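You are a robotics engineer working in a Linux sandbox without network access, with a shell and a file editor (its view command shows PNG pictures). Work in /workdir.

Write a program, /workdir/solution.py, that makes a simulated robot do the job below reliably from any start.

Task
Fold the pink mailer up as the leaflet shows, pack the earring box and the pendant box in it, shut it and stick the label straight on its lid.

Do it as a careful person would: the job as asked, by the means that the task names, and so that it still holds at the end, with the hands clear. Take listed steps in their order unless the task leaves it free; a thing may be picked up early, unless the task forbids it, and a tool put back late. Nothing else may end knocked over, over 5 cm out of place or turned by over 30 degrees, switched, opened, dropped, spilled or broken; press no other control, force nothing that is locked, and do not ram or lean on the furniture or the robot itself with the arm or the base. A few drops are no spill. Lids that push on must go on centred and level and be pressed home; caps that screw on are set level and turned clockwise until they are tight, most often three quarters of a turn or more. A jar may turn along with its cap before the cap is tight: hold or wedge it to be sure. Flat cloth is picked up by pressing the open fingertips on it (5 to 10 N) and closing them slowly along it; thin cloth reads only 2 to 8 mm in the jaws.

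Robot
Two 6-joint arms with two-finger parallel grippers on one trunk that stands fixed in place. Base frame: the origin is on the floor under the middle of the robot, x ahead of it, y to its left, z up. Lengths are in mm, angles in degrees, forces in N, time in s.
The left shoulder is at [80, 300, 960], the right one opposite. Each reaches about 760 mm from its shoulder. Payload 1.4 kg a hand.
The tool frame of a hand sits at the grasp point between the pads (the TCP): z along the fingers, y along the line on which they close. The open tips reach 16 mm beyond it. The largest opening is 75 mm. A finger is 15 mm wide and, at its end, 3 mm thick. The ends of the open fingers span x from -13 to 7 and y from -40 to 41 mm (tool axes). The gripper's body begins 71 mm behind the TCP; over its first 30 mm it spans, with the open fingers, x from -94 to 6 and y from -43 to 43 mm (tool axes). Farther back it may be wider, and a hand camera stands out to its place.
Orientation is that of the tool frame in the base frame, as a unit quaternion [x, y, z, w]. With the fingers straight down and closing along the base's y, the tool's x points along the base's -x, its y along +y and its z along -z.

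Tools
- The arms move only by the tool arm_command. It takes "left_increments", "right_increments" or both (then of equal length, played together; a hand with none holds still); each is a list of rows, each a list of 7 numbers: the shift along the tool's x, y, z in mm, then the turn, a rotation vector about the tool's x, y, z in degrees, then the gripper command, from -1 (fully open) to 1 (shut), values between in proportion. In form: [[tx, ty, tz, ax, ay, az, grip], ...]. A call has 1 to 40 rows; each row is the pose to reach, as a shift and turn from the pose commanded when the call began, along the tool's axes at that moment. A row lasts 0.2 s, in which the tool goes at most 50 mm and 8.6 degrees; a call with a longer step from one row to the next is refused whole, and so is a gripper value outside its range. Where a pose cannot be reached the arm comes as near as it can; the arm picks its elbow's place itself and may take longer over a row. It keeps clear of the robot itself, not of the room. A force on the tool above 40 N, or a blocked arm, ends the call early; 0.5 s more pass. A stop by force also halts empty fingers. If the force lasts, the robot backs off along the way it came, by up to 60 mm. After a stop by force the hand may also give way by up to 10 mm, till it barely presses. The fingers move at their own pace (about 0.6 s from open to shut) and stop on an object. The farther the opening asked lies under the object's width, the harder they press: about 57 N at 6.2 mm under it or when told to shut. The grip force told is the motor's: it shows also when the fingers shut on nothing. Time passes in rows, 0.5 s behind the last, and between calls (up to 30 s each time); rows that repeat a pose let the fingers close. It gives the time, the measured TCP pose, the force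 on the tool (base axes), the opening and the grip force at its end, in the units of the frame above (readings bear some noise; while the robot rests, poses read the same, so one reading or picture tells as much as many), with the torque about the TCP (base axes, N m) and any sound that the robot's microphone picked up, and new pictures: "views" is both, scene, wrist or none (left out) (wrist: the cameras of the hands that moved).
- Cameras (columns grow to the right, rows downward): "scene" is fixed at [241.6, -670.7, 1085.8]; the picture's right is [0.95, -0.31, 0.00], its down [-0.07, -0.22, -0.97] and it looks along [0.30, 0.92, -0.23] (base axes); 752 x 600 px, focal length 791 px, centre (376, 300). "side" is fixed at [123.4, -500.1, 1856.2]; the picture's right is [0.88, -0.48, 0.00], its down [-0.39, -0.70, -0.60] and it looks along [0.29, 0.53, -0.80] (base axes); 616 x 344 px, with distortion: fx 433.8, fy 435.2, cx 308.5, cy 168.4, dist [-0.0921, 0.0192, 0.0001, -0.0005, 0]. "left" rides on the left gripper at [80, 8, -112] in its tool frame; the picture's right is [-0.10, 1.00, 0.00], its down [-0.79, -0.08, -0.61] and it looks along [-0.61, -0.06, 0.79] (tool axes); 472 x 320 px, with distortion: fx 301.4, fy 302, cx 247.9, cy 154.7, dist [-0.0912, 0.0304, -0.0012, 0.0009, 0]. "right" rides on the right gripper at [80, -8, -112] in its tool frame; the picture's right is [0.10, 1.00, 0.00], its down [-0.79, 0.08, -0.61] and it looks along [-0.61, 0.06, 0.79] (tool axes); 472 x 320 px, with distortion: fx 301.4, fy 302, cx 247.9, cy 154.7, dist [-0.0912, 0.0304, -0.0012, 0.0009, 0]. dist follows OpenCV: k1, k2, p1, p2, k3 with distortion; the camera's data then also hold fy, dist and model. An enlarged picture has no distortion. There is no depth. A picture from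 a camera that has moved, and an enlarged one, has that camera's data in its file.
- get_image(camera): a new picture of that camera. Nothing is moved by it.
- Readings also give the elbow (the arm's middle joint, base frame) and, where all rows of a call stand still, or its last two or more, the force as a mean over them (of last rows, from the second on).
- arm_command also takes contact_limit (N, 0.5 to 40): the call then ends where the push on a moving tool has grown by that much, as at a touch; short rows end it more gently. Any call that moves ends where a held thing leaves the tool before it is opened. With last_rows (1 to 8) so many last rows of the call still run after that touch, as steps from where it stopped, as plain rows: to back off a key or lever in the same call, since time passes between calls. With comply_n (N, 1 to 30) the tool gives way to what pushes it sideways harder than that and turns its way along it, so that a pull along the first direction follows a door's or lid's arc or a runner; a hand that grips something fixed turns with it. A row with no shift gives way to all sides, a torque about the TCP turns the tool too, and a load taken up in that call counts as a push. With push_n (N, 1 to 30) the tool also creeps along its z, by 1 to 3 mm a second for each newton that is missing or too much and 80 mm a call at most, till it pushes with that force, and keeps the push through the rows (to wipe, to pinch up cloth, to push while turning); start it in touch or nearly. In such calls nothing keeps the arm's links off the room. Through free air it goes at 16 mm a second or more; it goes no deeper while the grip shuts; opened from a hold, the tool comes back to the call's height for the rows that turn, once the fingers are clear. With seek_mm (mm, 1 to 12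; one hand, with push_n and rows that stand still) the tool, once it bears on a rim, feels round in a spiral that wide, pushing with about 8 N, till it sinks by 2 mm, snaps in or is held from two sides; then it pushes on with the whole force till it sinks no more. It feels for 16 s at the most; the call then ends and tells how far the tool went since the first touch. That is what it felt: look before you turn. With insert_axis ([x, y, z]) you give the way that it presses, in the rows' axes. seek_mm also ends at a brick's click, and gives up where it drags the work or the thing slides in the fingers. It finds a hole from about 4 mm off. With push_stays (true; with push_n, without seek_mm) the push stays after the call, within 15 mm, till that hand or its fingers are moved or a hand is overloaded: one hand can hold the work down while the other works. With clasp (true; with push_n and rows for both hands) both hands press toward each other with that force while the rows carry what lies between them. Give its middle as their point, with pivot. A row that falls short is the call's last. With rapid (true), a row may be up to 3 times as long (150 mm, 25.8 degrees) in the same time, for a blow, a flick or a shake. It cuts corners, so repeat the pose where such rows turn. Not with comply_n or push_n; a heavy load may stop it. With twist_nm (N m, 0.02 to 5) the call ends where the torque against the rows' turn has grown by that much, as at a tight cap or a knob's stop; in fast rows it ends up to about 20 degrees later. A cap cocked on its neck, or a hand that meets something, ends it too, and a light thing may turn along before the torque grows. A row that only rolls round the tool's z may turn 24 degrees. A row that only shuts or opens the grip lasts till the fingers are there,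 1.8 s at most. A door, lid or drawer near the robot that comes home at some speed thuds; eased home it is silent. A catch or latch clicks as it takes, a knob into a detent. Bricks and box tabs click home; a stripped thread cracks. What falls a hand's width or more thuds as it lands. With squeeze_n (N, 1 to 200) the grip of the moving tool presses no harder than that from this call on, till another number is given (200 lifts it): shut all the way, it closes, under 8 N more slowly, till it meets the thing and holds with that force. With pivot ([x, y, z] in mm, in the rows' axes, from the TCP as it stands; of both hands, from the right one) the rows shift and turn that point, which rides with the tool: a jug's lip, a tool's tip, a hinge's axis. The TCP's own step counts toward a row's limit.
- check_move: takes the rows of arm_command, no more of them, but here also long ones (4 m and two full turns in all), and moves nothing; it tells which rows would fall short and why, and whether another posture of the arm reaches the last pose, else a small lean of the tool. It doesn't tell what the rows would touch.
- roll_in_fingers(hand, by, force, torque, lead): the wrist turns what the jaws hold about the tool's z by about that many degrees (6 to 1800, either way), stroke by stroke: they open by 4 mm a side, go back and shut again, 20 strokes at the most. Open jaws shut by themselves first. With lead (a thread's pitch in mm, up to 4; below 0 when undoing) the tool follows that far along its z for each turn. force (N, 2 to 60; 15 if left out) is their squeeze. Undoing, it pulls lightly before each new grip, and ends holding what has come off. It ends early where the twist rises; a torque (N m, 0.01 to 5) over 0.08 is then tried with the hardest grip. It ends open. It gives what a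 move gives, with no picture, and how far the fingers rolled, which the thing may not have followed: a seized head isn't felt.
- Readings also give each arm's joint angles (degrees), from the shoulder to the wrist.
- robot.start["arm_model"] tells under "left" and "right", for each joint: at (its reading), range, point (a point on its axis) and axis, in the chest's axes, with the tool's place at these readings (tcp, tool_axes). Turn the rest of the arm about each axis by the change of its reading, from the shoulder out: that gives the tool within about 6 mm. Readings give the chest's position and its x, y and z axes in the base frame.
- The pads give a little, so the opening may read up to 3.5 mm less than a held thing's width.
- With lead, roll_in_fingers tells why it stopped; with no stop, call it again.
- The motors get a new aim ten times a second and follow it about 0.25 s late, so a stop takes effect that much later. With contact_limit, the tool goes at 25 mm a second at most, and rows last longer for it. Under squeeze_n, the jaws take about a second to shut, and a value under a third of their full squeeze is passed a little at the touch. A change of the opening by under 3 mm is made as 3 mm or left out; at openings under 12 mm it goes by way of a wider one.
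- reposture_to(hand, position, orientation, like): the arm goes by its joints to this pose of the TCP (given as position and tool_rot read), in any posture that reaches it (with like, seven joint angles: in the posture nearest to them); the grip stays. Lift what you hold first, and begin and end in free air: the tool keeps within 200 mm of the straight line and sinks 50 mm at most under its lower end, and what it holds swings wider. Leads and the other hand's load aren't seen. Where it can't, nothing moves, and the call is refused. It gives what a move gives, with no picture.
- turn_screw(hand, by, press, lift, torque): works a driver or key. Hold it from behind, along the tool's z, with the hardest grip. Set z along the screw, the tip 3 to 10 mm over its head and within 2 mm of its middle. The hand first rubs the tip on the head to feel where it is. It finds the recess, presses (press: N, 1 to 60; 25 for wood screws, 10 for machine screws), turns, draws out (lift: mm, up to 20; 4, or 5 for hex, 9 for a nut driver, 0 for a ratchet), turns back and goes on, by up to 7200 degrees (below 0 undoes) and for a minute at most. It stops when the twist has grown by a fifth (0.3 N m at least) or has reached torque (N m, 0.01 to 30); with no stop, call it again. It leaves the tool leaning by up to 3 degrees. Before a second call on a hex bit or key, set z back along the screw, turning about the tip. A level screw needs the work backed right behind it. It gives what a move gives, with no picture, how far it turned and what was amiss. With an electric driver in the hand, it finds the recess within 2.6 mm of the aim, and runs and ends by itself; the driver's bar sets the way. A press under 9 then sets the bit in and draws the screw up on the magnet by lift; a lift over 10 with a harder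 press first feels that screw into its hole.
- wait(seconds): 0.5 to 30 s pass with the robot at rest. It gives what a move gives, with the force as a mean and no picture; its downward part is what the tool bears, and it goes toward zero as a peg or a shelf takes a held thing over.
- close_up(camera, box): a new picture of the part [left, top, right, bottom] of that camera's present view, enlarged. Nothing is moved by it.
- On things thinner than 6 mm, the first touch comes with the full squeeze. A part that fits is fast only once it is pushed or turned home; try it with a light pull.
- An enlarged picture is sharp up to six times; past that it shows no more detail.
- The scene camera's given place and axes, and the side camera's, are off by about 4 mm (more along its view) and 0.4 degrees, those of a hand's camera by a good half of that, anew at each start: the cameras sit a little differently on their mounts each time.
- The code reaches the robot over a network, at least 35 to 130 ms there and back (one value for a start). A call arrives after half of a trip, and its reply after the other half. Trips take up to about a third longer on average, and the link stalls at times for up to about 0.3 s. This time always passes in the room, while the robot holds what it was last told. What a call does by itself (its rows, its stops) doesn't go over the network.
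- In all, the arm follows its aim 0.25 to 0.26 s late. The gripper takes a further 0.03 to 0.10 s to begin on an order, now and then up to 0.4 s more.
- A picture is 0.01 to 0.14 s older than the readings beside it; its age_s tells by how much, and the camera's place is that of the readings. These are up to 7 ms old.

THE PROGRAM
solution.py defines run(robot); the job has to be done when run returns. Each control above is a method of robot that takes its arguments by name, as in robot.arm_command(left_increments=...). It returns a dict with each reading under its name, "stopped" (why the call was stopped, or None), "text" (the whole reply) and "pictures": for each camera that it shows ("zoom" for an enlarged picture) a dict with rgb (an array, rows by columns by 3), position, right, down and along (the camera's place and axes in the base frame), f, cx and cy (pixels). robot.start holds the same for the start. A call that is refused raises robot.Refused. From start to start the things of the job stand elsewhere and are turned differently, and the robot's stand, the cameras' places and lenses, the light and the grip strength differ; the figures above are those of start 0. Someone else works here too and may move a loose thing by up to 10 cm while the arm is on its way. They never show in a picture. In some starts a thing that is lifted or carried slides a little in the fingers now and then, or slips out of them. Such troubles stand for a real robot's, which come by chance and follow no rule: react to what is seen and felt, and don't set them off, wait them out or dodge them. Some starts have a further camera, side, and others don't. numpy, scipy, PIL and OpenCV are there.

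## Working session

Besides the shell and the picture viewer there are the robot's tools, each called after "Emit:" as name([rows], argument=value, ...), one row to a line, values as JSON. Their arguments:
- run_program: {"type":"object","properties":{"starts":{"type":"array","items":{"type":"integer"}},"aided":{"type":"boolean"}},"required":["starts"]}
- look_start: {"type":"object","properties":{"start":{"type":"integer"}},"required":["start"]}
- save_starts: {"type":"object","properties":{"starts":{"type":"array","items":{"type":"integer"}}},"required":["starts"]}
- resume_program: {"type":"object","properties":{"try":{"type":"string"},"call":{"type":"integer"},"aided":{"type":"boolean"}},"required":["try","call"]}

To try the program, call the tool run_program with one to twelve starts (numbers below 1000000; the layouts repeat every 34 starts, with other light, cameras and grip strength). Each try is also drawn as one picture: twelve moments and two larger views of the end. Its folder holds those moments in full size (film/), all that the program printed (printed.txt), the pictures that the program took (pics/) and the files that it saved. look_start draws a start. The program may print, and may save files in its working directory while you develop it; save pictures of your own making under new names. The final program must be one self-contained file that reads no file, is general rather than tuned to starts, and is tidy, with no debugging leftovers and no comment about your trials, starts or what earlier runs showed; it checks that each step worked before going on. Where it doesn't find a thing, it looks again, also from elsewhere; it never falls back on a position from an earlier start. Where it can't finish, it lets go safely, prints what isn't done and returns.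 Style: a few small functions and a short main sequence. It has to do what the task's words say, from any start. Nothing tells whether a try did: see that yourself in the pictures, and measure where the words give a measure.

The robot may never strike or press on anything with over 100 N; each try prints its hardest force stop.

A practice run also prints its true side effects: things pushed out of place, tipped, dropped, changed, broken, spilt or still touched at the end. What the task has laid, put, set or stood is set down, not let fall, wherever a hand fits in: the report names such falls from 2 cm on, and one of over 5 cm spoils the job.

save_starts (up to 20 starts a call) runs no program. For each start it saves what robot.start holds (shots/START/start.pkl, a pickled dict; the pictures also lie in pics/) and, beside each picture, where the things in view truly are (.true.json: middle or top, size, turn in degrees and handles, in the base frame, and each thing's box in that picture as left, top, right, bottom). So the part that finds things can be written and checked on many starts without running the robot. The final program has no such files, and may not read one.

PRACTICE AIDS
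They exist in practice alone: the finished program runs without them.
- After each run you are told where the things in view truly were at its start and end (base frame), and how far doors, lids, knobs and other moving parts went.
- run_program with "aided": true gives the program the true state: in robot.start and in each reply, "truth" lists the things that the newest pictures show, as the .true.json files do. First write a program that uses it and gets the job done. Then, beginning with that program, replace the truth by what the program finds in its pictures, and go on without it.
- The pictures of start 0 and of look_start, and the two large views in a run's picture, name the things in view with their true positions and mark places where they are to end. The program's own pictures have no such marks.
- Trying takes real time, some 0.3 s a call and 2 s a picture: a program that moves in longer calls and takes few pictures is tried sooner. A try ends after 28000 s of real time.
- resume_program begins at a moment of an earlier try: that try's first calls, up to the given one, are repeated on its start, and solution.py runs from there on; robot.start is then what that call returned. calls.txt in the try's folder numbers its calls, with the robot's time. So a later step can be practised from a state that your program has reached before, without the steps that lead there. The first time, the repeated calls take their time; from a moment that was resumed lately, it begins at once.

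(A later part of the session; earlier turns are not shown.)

```bash
cd /workdir && wc -l src/*.py && cat src/a_arm.py
```

```text
  328 src/a_arm.py
  339 src/b_see.py
   53 src/base0.py
  326 src/c_fold.py
  151 src/d_plan.py
   36 src/dev0.py
   28 src/dev1.py
   73 src/dev2.py
  286 src/e_job.py
 1620 total
import re
from copy import copy
from dataclasses import dataclass, field, replace
from functools import cached_property, partial
from itertools import product, takewhile

import cv2
import numpy as np
from scipy import ndimage, sparse
from scipy.optimize import least_squares
from scipy.sparse.csgraph import dijkstra
from scipy.spatial import cKDTree
from scipy.spatial.transform import Rotation

HANDS = ('left', 'right')
TABLE = 740.0
X, Y, Z = np.eye(3)
JOINTS = [0, 1, 3, 4, 5, 6]
STIFFNESS = np.array([80, 80, 80, 10, 10, 10.0])
STRAIGHT_ELBOW = 33
WRIST = np.array([-44.05, 0, -166.3])
SHOULDER, UPPER_ARM, FOREARM, WRIST_LINK, WRIST_MOTOR = 40.9 + 20j, 264, 245 + 60j, 74, 74 - 70j
LAG, LAG_BY_LOAD = np.array([0.35, -0.08, 0.43, 0.6, 0.56, 0.62]), np.array([0, 3.4, 1.45, 3.9, 5.5, 0])
SAG, SAG_BY_LOAD = np.array([0.02, -0.19, 0.09, 0, 0.04, 0.05]), np.array([0, 1, 0.2, 0.6, 3.8, 0])
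BACKLASH = np.array([0.19, 0.04, 0.02, 0.1, 0.1, 0.08])
DROOP = np.array([0, 1.2, 1, 4.3, 6, 2])
HAND_MIDDLE = np.array([-30, 0, -90])


class Mishap(Exception):
    """Something did not go as meant."""


def unit(v):
    v = np.asarray(v, float)
    return v / np.linalg.norm(v, axis=-1, keepdims=True)


def turn(axis, degrees):
    return cv2.Rodrigues(np.asarray(axis, float) * np.radians(degrees))[0]


def turn_of(R):
    return Rotation.from_matrix(R[:3, :3]).as_rotvec(degrees=True)


def pose(position=(0, 0, 0), R=np.eye(3)):
    T = np.eye(4)
    T[:3, :3], T[:3, 3] = R, position
    return T


def lying(x, y, yaw, height=0):
    return pose((x, y, TABLE + height), turn(Z, yaw))


def place_of(frame):
    return np.array([*frame[:2, 3], np.degrees(np.arctan2(frame[1, 0], frame[0, 0]))])


def nudge(change):
    return pose(change[:3], turn(change[3:], 1))


def own(frame, arm):
    """The frame with its first axis toward the arm's own side."""
    return frame @ np.diag([arm.side, 1, 1, 1])


def inverse(T):
    return pose(-T[:3, :3].T @ T[:3, 3], T[:3, :3].T)


def apply(T, points):
    return np.asarray(points, float) @ T[:3, :3].T + T[:3, 3]


def shifted(T, shift):
    return pose(T[:3, 3] + shift, T[:3, :3])


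def between(A, B, t):
    return pose(A[:3, 3] * (1 - t) + B[:3, 3] * t, A[:3, :3] @ turn(turn_of(inverse(A) @ B), t))


def apart(A, B):
    return np.linalg.norm(A[:3, 3] - B[:3, 3]), np.linalg.norm(turn_of(inverse(A) @ B))


def pointing(heading, pitch, roll=0):
    """Tool axes with the fingers raised by pitch from straight down toward heading."""
    return turn(Z, heading) @ turn(Y, -pitch) @ np.diag([-1.0, 1, -1]) @ turn(Z, roll)


@dataclass
class Way:
    """A waypoint: the point tip of the tool lies at point and pushes with push. speed is in mm a row, None for brisk."""
    point: np.ndarray
    R: np.ndarray
    opening: float
    tip: np.ndarray
    push: np.ndarray = field(default_factory=lambda: np.zeros(3))
    speed: float = None

    @property
    def tool(self):
        return pose(self.point - self.R @ self.tip, self.R)

    def backed(self, up, back=0):
        """The waypoint so far above this one and back along the fingers, with no push."""
        return replace(self, point=self.point + up * Z - back * self.R[:, 2], push=np.zeros(3), speed=None)

    def above(self, height):
        return self.backed(max(0, TABLE + height - self.point[2]))

    def carried(self, motion, **changes):
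        return replace(self, point=apply(motion, self.point), R=motion[:3, :3] @ self.R, **changes)


def way(frame, point, R, opening=0, finger=0, push=(0, 0, 0), speed=None):
    """A waypoint of a fingertip, given in a frame. In a mirrored frame it is the mirror image."""
    flip = np.sign(np.linalg.det(frame))
    return Way(apply(frame, point), frame[:3, :3] @ R @ np.diag([1, flip, 1]), opening,
               np.array([6.5, flip * finger * opening / 2, 16]), frame[:3, :3] @ push, speed)


class Arm:
    """One arm's kinematics, with the errors of its joints' zeros (offsets) and of its mounting (base)."""

    def __init__(self, name, start):
        model, chest = start['arm_model'][name], np.array(start['chest position'])
        self.name = name
        self.side = 1 if name == 'right' else -1
        self.zero = np.array(model['at'])[JOINTS]
        self.points = np.array(model['point'])[JOINTS] + chest
        self.axes = unit(np.array(model['axis'])[JOINTS])
        self.low, self.high = np.array(model['range'])[JOINTS].T
        self.low[2] = STRAIGHT_ELBOW
        self.tool = pose(np.array(model['tcp']) + chest, Rotation.from_matrix(np.transpose(model['tool_axes'])).as_matrix())
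        self.offsets, self.base = np.zeros(6), np.eye(4)
        self.read(start)
        self.aim, self.trend = self.joints, np.zeros(6)
        self.start_afresh(min(75.0, self.width))

    def read(self, reply):
        self.joints = np.array(reply[self.name + '_joint angles'])[JOINTS]
        self.width = reply[self.name + '_width']
        self.fell_short = any(key.startswith(self.name + ' hand out of reach') for key in reply)

    def start_afresh(self, opening):
        self.goal = self.links + self.offsets
        self.at = Way(self.pose[:3, 3], self.pose[:3, :3], opening, np.zeros(3))

    def load(self, joints):
        """The lever of the hand's weight about each joint, in metres."""
        T, points, axes = self.chain(joints)
        return -np.cross(axes, apply(T, HAND_MIDDLE) - points)[:, 2] / 1000

    @property
    def links(self):
        """The joint angles as read, with what the gears give."""
        return self.joints + DROOP * self.load(self.joints) + BACKLASH * np.tanh(5 * (self.joints - self.aim))

    @property
    def pose(self):
        return self.forward(self.links + self.offsets)

    @property
    def fingertip(self):
        return apply(self.pose, self.at.tip)

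    @property
    def miss(self):
        return np.linalg.norm(self.fingertip - self.at.point)

    def chain(self, joints):
        R, t, points, axes = self.base[:3, :3], self.base[:3, 3], np.empty((6, 3)), np.empty((6, 3))
        for i, angle in enumerate(joints - self.zero):
            points[i], axes[i] = R @ self.points[i] + t, R @ self.axes[i]
            R = R @ turn(self.axes[i], angle)
            t = points[i] - R @ self.points[i]
        return pose(t, R) @ self.tool, points, axes

    def forward(self, joints):
        return self.chain(joints)[0]

    def solve(self, tools):
        """The true joint angles for tool poses, and how many degrees they keep from their limits."""
        tools = inverse(self.base) @ tools
        x, y, z = np.moveaxis(tools[..., :3, :] @ (*WRIST, 1) - self.points[0], -1, 0)
        heading = np.arctan2(y, x)
        level = np.moveaxis(tools[..., 0, :3] + 1j * tools[..., 1, :3], -1, 0) * np.exp(-1j * heading)
        pitch = np.arctan2(-level[2].real, -tools[..., 2, 2])
        side, roll = -np.arcsin(level[2].imag), np.arctan2(level[0].imag, level[1].imag)
        span = z + 1j * np.hypot(x, y) - SHOULDER + WRIST_LINK * np.exp(1j * pitch)
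        bend = np.arccos(np.clip((abs(span) ** 2 - UPPER_ARM ** 2 - abs(FOREARM) ** 2) / (2 * UPPER_ARM * abs(FOREARM)), -1, 1))
        shoulder = np.angle(span / (UPPER_ARM + abs(FOREARM) * np.exp(1j * bend)))
        elbow = bend + np.angle(FOREARM)
        joints = np.degrees(np.stack([self.side * heading, shoulder, elbow, pitch - shoulder - elbow + np.pi,
                                      self.side * side + np.pi / 2, self.side * roll], -1))
        return joints, np.minimum(joints - self.offsets - self.low, self.high + self.offsets - joints).min(-1)

    def forearm(self, joints):
        """Points from the elbow to the wrist's motor."""
        heading, shoulder, elbow, wrist = np.exp(1j * np.radians(np.moveaxis(joints[..., None, :4] * (self.side, 1, 1, 1), -1, 0)))
        beyond = FOREARM.conjugate() * np.array([0.4, 0.6, 0.8, 1, 1]) + wrist * WRIST_MOTOR * np.array([0, 0, 0, 0, 1])
        span = SHOULDER + shoulder * (UPPER_ARM + elbow * beyond)
        return apply(self.base, self.points[0] + np.stack([span.imag * heading.real, span.imag * heading.imag, span.real], -1))

    def rows(self, start, end):
        """The rows between two waypoints. The tip goes straight and the hand turns as the joints would."""
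        first, last = self.solve(np.array([start.tool, end.tool]))[0]
        size = max(np.linalg.norm(end.point - apply(start.tool, end.tip)), 0.5 * abs(end.opening - start.opening))
        least = max(apart(start.tool, end.tool)[1] / 4.5, abs(last - first).max() / 8, np.linalg.norm(end.push - start.push) / 2.5)
        if end.speed:
            shares = np.linspace(0, 1, int(max(size / end.speed, least)) + 2)
        else:
            shares = 0.5 - 0.5 * np.cos(np.linspace(0, np.pi, int(max(0.9 * np.sqrt(size), size / 23, least)) + 2))
        return [Way(start.point + t * (end.point - start.point), self.forward(first + t * (last - first))[:3, :3],
                    start.opening + t * (end.opening - start.opening), start.tip + t * (end.tip - start.tip),
                    start.push + t * (end.push - start.push)) for t in shares[1:-1]] + [end]

    def aim_for(self, joints, row):
        """The joint command that takes the soft, sticky arm to the true angles joints with the row's push."""
        self.trend = np.clip(self.trend + (joints - self.goal) / 0.1, -1, 1)
        self.goal, self.at = joints, row
        T, points, axes = self.chain(joints)
        give = np.degrees(np.cross(axes, apply(T, row.tip) - points) @ row.push / 1000 / STIFFNESS)
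        give /= max(1, *np.divide(apart(T, self.forward(joints + give)), (70, 13)))
        load = self.load(joints)
        aim = joints - self.offsets - SAG - (DROOP + SAG_BY_LOAD) * load + (BACKLASH + LAG + LAG_BY_LOAD * abs(load)) * self.trend + give
        return np.r_[np.clip(aim, self.low + 0.5, self.high - 0.5), row.opening]

    def follow(self, ways):
        for end in ways:
            for row in self.rows(self.at, end):
                joints, room = self.solve(row.tool)
                if room < 1:
                    unreachable(self, row, joints, room)
                yield self.aim_for(joints, row)


class Body:
    def __init__(self, robot):
        self.robot = robot
        self.left, self.right = self.arms = [Arm(hand, robot.start) for hand in HANDS]
        self.clicks = 0

    def hear(self, reply):
        for arm in self.arms:
            arm.read(reply)
        self.clicks += 'click' in reply.get('heard', '')
        return reply['stopped']

    def send(self, aims, **options):
        """Plays rows of joint commands and openings, by arm."""
        rows = {arm: [np.r_[arm.aim, aims[arm][0][6]]] for arm in aims}
        for k in range(max(map(len, aims.values()))):
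            ends = {arm: (rows[arm][-1], aim[min(k, len(aim) - 1)]) for arm, aim in aims.items()}
            size = max(max(np.divide(apart(arm.forward(a[:6]), arm.forward(b[:6])), (44, 7.6))) for arm, (a, b) in ends.items())
            for arm in aims:
                rows[arm] += list(np.linspace(*ends[arm], int(size) + 2)[1:])
        for first in range(1, max(map(len, rows.values())), 40):
            call = {}
            for arm in aims:
                part, back = rows[arm][first:first + 40], inverse(arm.forward(arm.aim))
                steps = [(back @ arm.forward(row[:6]), np.clip(1 - row[6] / 37.5, -1, 1)) for row in part]
                call[arm.name + '_increments'] = [np.r_[T[:3, 3], turn_of(T), grip].tolist() for T, grip in steps]
                arm.aim = part[-1][:6]
            if stop := self.hear(self.robot.arm_command(**call, **options)):
                return self.after_stop(stop, {arm: rows[arm][first:] for arm in aims}, options)
        for arm in aims:
            if arm.fell_short and arm.miss > 12:
                arm.aim = arm.aim + arm.links + arm.offsets - arm.goal

    def after_stop(self, stop, rows, options):
        """Card that flicks off a finger ends a call just as a lost load does. The move goes on; the fingers' width tells which it was."""
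        note(stop)
        rest = {arm: [np.r_[arm.aim, arm.at.opening]] for arm in self.arms}
        for arm in self.arms:
            arm.aim = arm.joints
        if slip := re.search(r'row (\d+).*held thing', stop):
            return self.send({**rest, **{arm: rows[arm][int(slip[1]) - 1:] for arm in rows}}, **options)
        for arm in self.arms:
            arm.trend = np.zeros(6)
            arm.start_afresh(arm.at.opening)
        raise Mishap(stop)

    def go(self, arm, *ways, **options):
        self.send({arm: list(arm.follow(ways))}, **options)

    def together(self, frame, point, R):
        """Both arms at once, to mirrored waypoints."""
        self.send({arm: list(arm.follow([way(own(frame, arm), point, R)])) for arm in self.arms})

    def hop(self, arm, end, height=110):
        """Over everything to a waypoint."""
        self.go(arm, replace(arm.at, push=np.zeros(3)), arm.at.above(height), end.above(height), end)

    def park(self, arm, mailer):
        """To the place beside the mailer from where the hand's camera sees all of it."""
        frame = lying(*np.clip(mailer[:2, 3], (390, -90), (500, 110)), -90)
        self.hop(arm, way(own(frame, arm), (240, -80, 150), pointing(122, 38)))
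        if arm.miss > 8:
            self.restate_aim(arm)

    def restate_aim(self, arm):
        """Rows count from the last command, which is unknown once a row has fallen short."""
        note(f'astray: {arm.miss:.1f}')
        aim = inverse(arm.base) @ arm.forward(arm.aim)
        self.hear(self.robot.reposture_to(hand=arm.name, position=aim[:3, 3].tolist(), like=np.insert(arm.aim, 2, 0).tolist(),
                                          orientation=Rotation.from_matrix(aim[:3, :3]).as_quat().tolist()))
        note(f'now {arm.miss:.1f}')

    def wait(self, seconds):
        self.hear(self.robot.wait(seconds=seconds))

    def feel(self, arm, thinnest, thickest):
        if not thinnest <= arm.width <= thickest:
            raise Mishap(f'the {arm.name} fingers stand {arm.width} mm apart')

    def expect(self, arm, tolerance, otherwise):
        if arm.miss > tolerance:
            raise Mishap(otherwise)

    def pair(self, side):
        """The arm of a side and the other one."""
        return self.arms[::-side]
```

```bash
cd /workdir && cat src/c_fold.py
```

```text
INNER = 1
FLIP = np.diag([1, -1, 1, 1])
LABEL_PLACE = pose((22, 0, 58))


def ahead(pitch, lean=0):
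    return turn(Y, lean) @ pointing(90, pitch)


def spoke(angle):
    return np.array([np.cos(np.radians(angle)), 0, np.sin(np.radians(angle))])


def press(body, arm, frame, u, v, R, force):
    body.hop(arm, way(frame, (u, v, 12), R))
    body.go(arm, way(frame, (u, v, 1), R, speed=2.5), way(frame, (u, v, 1), R, push=-force * Z, speed=3))


def pinch(body, arm, grip, up=45, back=25):
    """Takes a standing wall between the fingers and shuts them on it."""
    body.hop(arm, grip.backed(up, back))
    body.go(arm, grip, *[replace(grip, opening=0, speed=4)] * 4)
    body.feel(arm, 0.5, 9)


def let_go(body, arm, up=55, back=25, opening=32):
    body.go(arm, arm.at.backed(0), *[replace(arm.at.backed(0), opening=opening, speed=4)] * 2)
    body.go(arm, arm.at.backed(up, back), squeeze_n=200)


def pry(body, arm, hinge, radius, pitch):
    """Lifts a flat flap by the friction of a fingertip on its edge and gets under it. The flap lies along the first axis of hinge."""
    R = ahead(pitch, -12)
    body.hop(arm, way(hinge, (radius + 10, 0, 10), R))
    body.go(arm, way(hinge, (radius + 9, 0, 2), R, speed=3), way(hinge, (radius + 8, 0, -1), R, push=-3 * Z, speed=2.5),
            *[way(hinge, (radius - 2, 0, -1), R, push=(-5.5, 0, -3), speed=2)] * 2)
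    body.note('edge', hinge, arm)
    body.go(arm, way(hinge, (radius - 2, 0, -1), R, push=(-3.5, 0, -3), speed=2),
            *(way(hinge, radius * spoke(a), ahead(pitch, min(-12, -4 - 0.65 * a)), push=-3.5 * spoke(a) + (a > 3) * spoke(a + 90), speed=3)
              for a in range(3, 40, 9)))
    body.note('pried', hinge, arm)
    body.expect(arm, 19, 'the ear slipped off the fingertip')
    body.go(arm, way(hinge, (radius + 18) * spoke(33), R, speed=6))
    R = ahead(pitch, 2)
    body.go(arm, way(hinge, (radius + 22) * spoke(25), R), way(hinge, (radius + 14, 0, 8), R),
            way(hinge, (radius + 11, 0, 2), R, speed=2.5), way(hinge, (radius - 2, 0, 2), R, push=-2.5 * X, speed=3))


def slip_under(body, arm, helper, hinge, under, width=162, angle=8, force=3, hold=5):
    """Gets a finger under a flat flap: the other hand rocks the mailer up about its edge, width behind the hinge, and down again."""
    edge, held = hinge @ pose(-width * X), helper.at
    body.hop(arm, under.carried(pose(30 * hinge[:3, 0]), speed=None))
    body.go(helper, held.carried(edge @ pose(R=turn(Y, -angle)) @ inverse(edge), push=-force * Z, speed=3))
    body.go(arm, under)
    body.go(helper, replace(held, push=-hold * Z, speed=3))
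    body.note('under', hinge, arm)


def crease(body, arm, hinge, radius, pitch, seconds, effort):
    """From under a flap, turns it right over and presses it flat, so that it springs back to upright."""
    body.go(arm, *(way(hinge, radius * spoke(a) - 10 * spoke(max(a, 90)), ahead(pitch, a / 8), speed=4 + a / 40,
                       push=-np.clip(5 - a / 15, 0, 2.5) * spoke(a) + (0.5 + effort * a / 160) * spoke(a + 90)) for a in np.linspace(20, 160, 13)))
    R = ahead(pitch, 20)
    body.go(arm, way(hinge, (14 - radius, 0, 4), R, push=-6 * Z, speed=3))
    body.note('flat', hinge, arm)
    body.wait(seconds)
    body.go(arm, *(way(hinge, (radius - 8) * spoke(a), R, speed=8) for a in (150, 120, 90)), way(hinge, (radius + 10) * spoke(65), R, speed=8))


def pinch_fold(body, arm, hinge, start, pitch):
    """Leads a flap round its upright hinge with one finger and pinches it flat. It turns from the first axis to the second."""
    def at(x, y, opening, speed=8):
        return way(hinge, (x, y, 0), pointing(180, pitch), opening, finger=-1, speed=speed)
    body.hop(arm, at(*start, 0, None))
    body.go(arm, at(32, -21, 0), at(35, 6, 20), at(22, 26, 40), at(2, 33, 46), at(-16, 29, 40))
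    body.go(arm, at(-24, 15, 22), *[at(-26, 0, 0)] * 3)
    body.note('flat %.1f' % arm.width)
    body.go(arm, at(-22, 21, 26), at(-3, 31, 42), at(22, 26, 50))
    body.go(arm, arm.at.above(110))


def on_back_ear(frame, angle, point, R, opening, **more):
    """A grip on a back ear, with the back wall at an angle."""
    return way(frame, np.array([77.5, 51, 1]) + turn(X, angle) @ (0, *point), R, opening, **more)


def on_front_wall(frame):
    return way(frame, (50, -50, 40), pointing(180, 45), 34)


def on_side_wall(frame, pitch=45):
    return way(frame, (78.4, 25 * np.tan(np.radians(pitch)) - 50, 33), ahead(pitch), 36)


def crease_back_ear(body, mailer, side, pitch, across, facing, heading, v, slant):
    arm, helper = body.pair(side)
    frame = own(mailer, arm) @ np.diag([across, 1, 1, 1])
    hinge = frame @ pose((78.4, 70, 0)) @ np.diag([1, facing, 1, 1])
    press(body, helper, frame, -50, v, pointing(heading, slant), 15)
    pry(body, arm, hinge, 47.1, pitch)
    crease(body, arm, hinge, 47.1, max(pitch, 30), 0.5, 0.7)
    body.park(arm, mailer)
    return {('back ear', side * across): 90}


def crease_other_back_ear(body, mailer, side):
    arm, helper = body.pair(side)
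    hinge = own(mailer, arm) @ pose((78.4, 74, 0))
    pinch(body, helper, on_front_wall(own(mailer, helper)))
    slip_under(body, arm, helper, hinge, way(hinge, (38, 0, 6), ahead(35, 15), speed=6))
    crease(body, arm, hinge, 47.1, 35, 0.5, 0.7)
    body.park(arm, mailer)
    let_go(body, helper)
    return {('back ear', side): 90}


def crease_front_wall(body, mailer, side, pitch):
    """The other hand holds the standing back ear so low and so far forward that its fingertips also keep the floor down."""
    arm, helper = body.pair(side)
    hinge = own(mailer, arm) @ pose((30, -51, 0), turn(Z, -90)) @ FLIP
    grip = way(own(mailer, helper), (77.5, 38 + pitch / 4.5, 1), ahead(pitch), 26, push=-3 * Z, speed=2.5)
    body.hop(helper, grip.backed(10))
    body.go(helper, grip, *[replace(grip, opening=0)] * 4)
    body.note('held %.1f' % helper.width, own(mailer, helper), helper)
    body.feel(helper, 0.5, 9)
    slip_under(body, arm, helper, hinge, way(hinge, (48, 0, 7), ahead(32, 15), speed=6), 314, 7, 0, 11)
    crease(body, arm, hinge, 57.3, 32, 4, 2)
    body.park(arm, mailer)
    let_go(body, helper)
    return {'front': 92, ('front ear', 1): -40, ('front ear', -1): -40}


def fold_front_ear(body, mailer, side):
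    arm, helper = body.pair(side)
    pinch(body, helper, on_front_wall(own(mailer, helper)))
    pinch_fold(body, arm, own(mailer, arm) @ pose((78.4, -51, 25)), (14, -44), 45)
    let_go(body, helper)
    return {('front ear', side): 90}


def raise_back_wall(body, mailer, side):
    """Turns the back wall up by one ear and then the other, and locks it with a side wall."""
    first, second = body.pair(side)
    for arm, point, angles, pitch in ((first, (25, 14), (0, 46), 12), (second, (20, 24), (46, 92), -34)):
        frame = own(mailer, arm)
        pinch(body, arm, on_back_ear(frame, angles[0], point, ahead(pitch + angles[0]), 34))
        if arm is second:
            let_go(body, first)
            body.park(first, mailer)
        body.go(arm, *(on_back_ear(frame, a, point, ahead(pitch + a), 0, speed=5) for a in np.linspace(*angles, 5)[1:]))
    body.go(second, on_back_ear(frame, 86, point, ahead(pitch + 86), 0, speed=5))
    body.note('back up')
    return {'back': 88, **roll_side_wall(body, mailer, side)}


def roll_other_wall(body, mailer, side):
    helper = body.pair(side)[1]
    pinch(body, helper, on_side_wall(own(mailer, helper), 40))
    return roll_side_wall(body, mailer, side)


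def roll_side_wall(body, mailer, side):
    """With the mailer in the other hand, lifts a side wall, rolls it over the ears and seats its tab."""
    arm, helper = body.pair(side)
    hinge = own(mailer, arm) @ pose(80.8 * X)

    def at(u, z, lean, opening, speed=6, **more):
        return way(hinge, (u, -8, z), ahead(30, lean), opening, INNER, speed=speed, **more)
    slip_under(body, arm, helper, hinge, at(111, 8, 22, 0))
    body.go(arm, at(108, 24, 22, 0), at(98, 45, 22, 0), at(84, 67, 22, 0), at(62, 86, 22, 0), at(35, 92, 22, 10), at(13, 89, 22, 25),
            at(-26, 83, 22, 52), at(-43, 62, 20, 55), at(-39, 38, 15, 46))
    body.note('roll')
    body.go(helper, helper.at.backed(0))
    body.go(arm, at(-33, 22, 13, 40), at(-24, 12, 10, 30, 4), at(-24, 12, 10, 30))
    clicks = body.clicks
    for _ in range(3):
        body.go(arm, at(-6, 14, 4, 9, 3), *[at(-2.4, 14, 4, 0)] * 4)
        body.note('pinched %.1f' % arm.width)
        body.go(arm, *[at(-2.4, 14, 4, 0)] * 3, at(-2.4, 8, 4, 0, 1, push=-6 * Z), squeeze_n=2)
        body.go(arm, *[at(-2.4, 8, 4, 0)] * 3, squeeze_n=200)
        body.note('seated %.1f' % arm.width)
        body.go(arm, *[at(-22, 12, 10, 30, 4)] * 3)
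        if body.clicks > clicks:
            break
    body.go(arm, at(-22, 70, 10, 32))
    body.park(arm, mailer)
    let_go(body, helper)
    return {('wall', side): 90}


def lid_frame(mailer, angle=0):
    """The lid's hinge, with the third axis along the lid and the second out of its outer face."""
    return mailer @ pose((0, 52, 59), turn(X, angle))


def tuck_frame(mailer, lid, angle):
    return lid_frame(mailer, lid) @ pose(99.6 * Z, turn(X, angle))


def fold_wing(body, mailer, side):
    arm, helper = body.pair(side)
    hinge = lid_frame(own(mailer, arm)) @ pose((72.5, 0, 62)) @ FLIP
    body.hop(arm, way(hinge, (90, -25, 0), pointing(180, 55)))
    pinch(body, helper, way(lid_frame(own(mailer, helper)), (42, 0, 83), pointing(180, 53), 60), 5, 95)
    pinch_fold(body, arm, hinge, (70, -25), 55)
    let_go(body, helper, 5, 95)
    return {('wing', side): 90, 'lid': 0}


def bend_tuck(body, mailer, side):
    """Creases the tuck flap and the lid only so far that both keep their spring."""
    arm, helper = body.pair(side)

    def at(lid, angle, back=0, down=0, opening=0):
        grip = way(tuck_frame(own(mailer, arm), lid, angle), (48, 0, 30), pointing(180, 50), opening, speed=5)
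        return replace(grip, push=mailer[:3, :3] @ (0, back, -down))
    body.hop(arm, at(-3, 0, opening=60).backed(5, 60))
    pinch(body, helper, on_front_wall(own(mailer, helper)))
    body.go(helper, replace(helper.at, push=-7 * Z))
    pinch(body, arm, at(-3, 0, opening=60), 5, 60)
    body.go(arm, at(-20, 20, 3.4, 1), at(-32, 55, 3.4, 2), at(-42, 102, 3.3, 3))
    body.note('tuck bent')
    body.go(arm, at(-20, 70, 0.5, 0.5), at(-3, 62, -1), at(14, 54, -1.2), at(-4, 58))
    let_go(body, arm, 0, 50, 24)
    body.park(arm, mailer)
    let_go(body, helper, 30, 50)
    return {'tuck': 50, 'lid': 0}


def shut_lid(body, mailer, side):
    """Shuts the lid with the fingers astride its front crease: one bends the tuck flap, the other leads the lid.

    Till the flap is bent, the other hand bars the way of a wing, so that the lid cannot run ahead."""
    arm, helper = body.pair(side)

    def astride(front, rear, force, speed=4):
        lean = np.degrees(np.arctan2(*np.subtract(rear, front)[:0:-1]))
        return way(own(mailer, arm), front, turn(X, lean) @ pointing(180, 54), np.linalg.norm(np.subtract(rear, front)), 1, -force * Z, speed)

    def at(lid, angle, on_tuck, on_lid, clear=0, force=3.3, speed=4):
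        return astride(apply(tuck_frame(pose(), lid, angle), (0, 1, on_tuck)), apply(lid_frame(pose(), lid), (0, 1 + clear, on_lid)), force, speed)
    bar = way(lid_frame(own(mailer, helper), 22), (52, -58, 42), pointing(180, 54))
    body.hop(helper, bar.backed(0, 50))
    body.go(helper, bar)
    body.hop(arm, at(-9, 50, 44, 116, 19, 0, None), 205)
    for stage in ((6, 60, 42, 96, 14, 0.8), (16, 76, 39, 82, 8, 1.2), (20, 96, 37, 72, 6, 2.3), (23, 109, 37, 64, 3, 2.8)):
        body.go(arm, at(*stage))
        body.note(stage[:2], tuck_truth(arm), arm)
    hold = way(own(mailer, helper), (55, -51, 43), pointing(180, 54), 26)
    body.go(helper, hold.backed(28), hold, *[replace(hold, opening=0, push=-2 * Z, speed=7)] * 2)
    body.note('held %.1f' % helper.width)
    for stage in ((40, 111, 35, 59), (55, 115, 33, 56)):
        body.go(arm, at(*stage))
        body.note(stage[:2], tuck_truth(arm), arm)
    let_go(body, helper, 10, 80, 14)
    for stage in ((72, 114, 26, 54),):
        body.go(arm, at(*stage))
        body.note(stage[:2], tuck_truth(arm), arm)
    body.go(arm, astride((0, -68, 72), (0, -6, 68), 4, 3))
    body.note('tucked')
    body.go(arm, astride((0, -66, 72), (0, -12, 59), 4), astride((0, -45, 63), (0, -30, 59), 5))
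    body.note('shut')
    body.go(arm, arm.at.backed(0), replace(arm.at.backed(12), speed=4))
    let_go(body, arm, 10, 100, 70)
    return {'lid': 93, 'tuck': 85}


def on_box(frame, height, R, opening, **more):
    return way(frame, (0, 2, height + abs(R[2, 1]) * max(opening, 48) / 2), R, opening, **more)


def pick_box(body, frame, R):
    body.hop(body.left, on_box(frame, 35, R, 75), 80)
    body.go(body.left, on_box(frame, 8, R, 75, speed=5), on_box(frame, 3, R, 75, speed=2.5, push=-2 * Z), *[on_box(frame, 3, R, 0, speed=8, push=-Z)] * 3, squeeze_n=25)
    body.note('gripped', frame, body.left)
    body.go(body.left, on_box(frame, 42, R, 0, speed=8))
    body.note('box %.1f' % body.left.width)
    body.feel(body.left, 43, 53)


def set_box_down(body, frame, R):
    body.go(body.left, on_box(frame, 42, R, 0, speed=8))
    body.note('box %.1f' % body.left.width)
    body.feel(body.left, 43, 53)
    body.go(body.left, on_box(frame, 4, R, 0, speed=2.5, push=-2 * Z), *[on_box(frame, 4, R, 58, speed=20)] * 4)
    body.go(body.left, body.left.at.above(80), squeeze_n=200)


PACKING = ahead(33)


def put_box_in(body, mailer, side):
    place, R = pose((33 * side, 3, 4), turn(Y, -9 * side)), PACKING
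    body.hop(body.left, on_box(mailer @ pose((-170, -15, 0)) @ place, 85, R, 0), 85)
    body.go(body.left, on_box(mailer @ pose((0, -12, 0)) @ place, 85, R, 0), on_box(mailer @ place, 70, R, 0))
    set_box_down(body, mailer @ place, R)


def on_label(frame, grip, v, z, pitch, opening, **more):
    """The fingers lie in the label's plane with the axes grip, and are then tipped down to a pitch."""
    return way(frame, (9.5 * grip[0, 0], v, z), turn(X, pitch - 90) @ grip, opening, **more)


def peel_label(body, label, grip, pitch):
    arm = body.right
    body.hop(arm, on_label(label, grip, -56, 4, pitch, 28), 100)
    body.go(arm, on_label(label, grip, -25, 1, pitch, 28, speed=5))
    body.go(arm, *[on_label(label, grip, -25, 1, pitch, 0, speed=4)] * 4)
    body.go(arm, on_label(label, grip, -22, 20, pitch, 0, speed=3), on_label(label, grip, -12, 70, pitch, 0, speed=5))
    body.note('peeled %.1f' % arm.width)


def stick_label(body, mailer, grip):
    """Lays the label on the lid from its far end, and holds it there with the other hand while the fingers draw out."""
    arm, helper, place = body.right, body.left, mailer @ LABEL_PLACE
    body.hop(arm, on_label(place, grip, -11, 80, 50, 0), 137)
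    body.go(arm, on_label(place, grip, -6, 51, 50, 0), on_label(place, grip, -6, 44, 50, 0, speed=2))
    body.go(arm, *(on_label(place, grip, 39 - 63 * spoke(a)[0], 62 * spoke(a)[2], 50 + (45 - a) / 8, 0, speed=3) for a in (35, 25, 15, 5)))
    for v in (30, 12):
        press(body, helper, place, 0, v, pointing(-10, 62), 10)
    body.go(arm, *[on_label(place, grip, -21, 8, 50, 12, speed=4)] * 3)
    body.go(arm, *(on_label(place, grip, v, z, 35, 12, speed=2) for v, z in ((-31, 9), (-65, 9), (-69, 30))))
    body.park(helper, mailer)
    press(body, arm, place, 0, -30, pointing(110, 25), 6)
```

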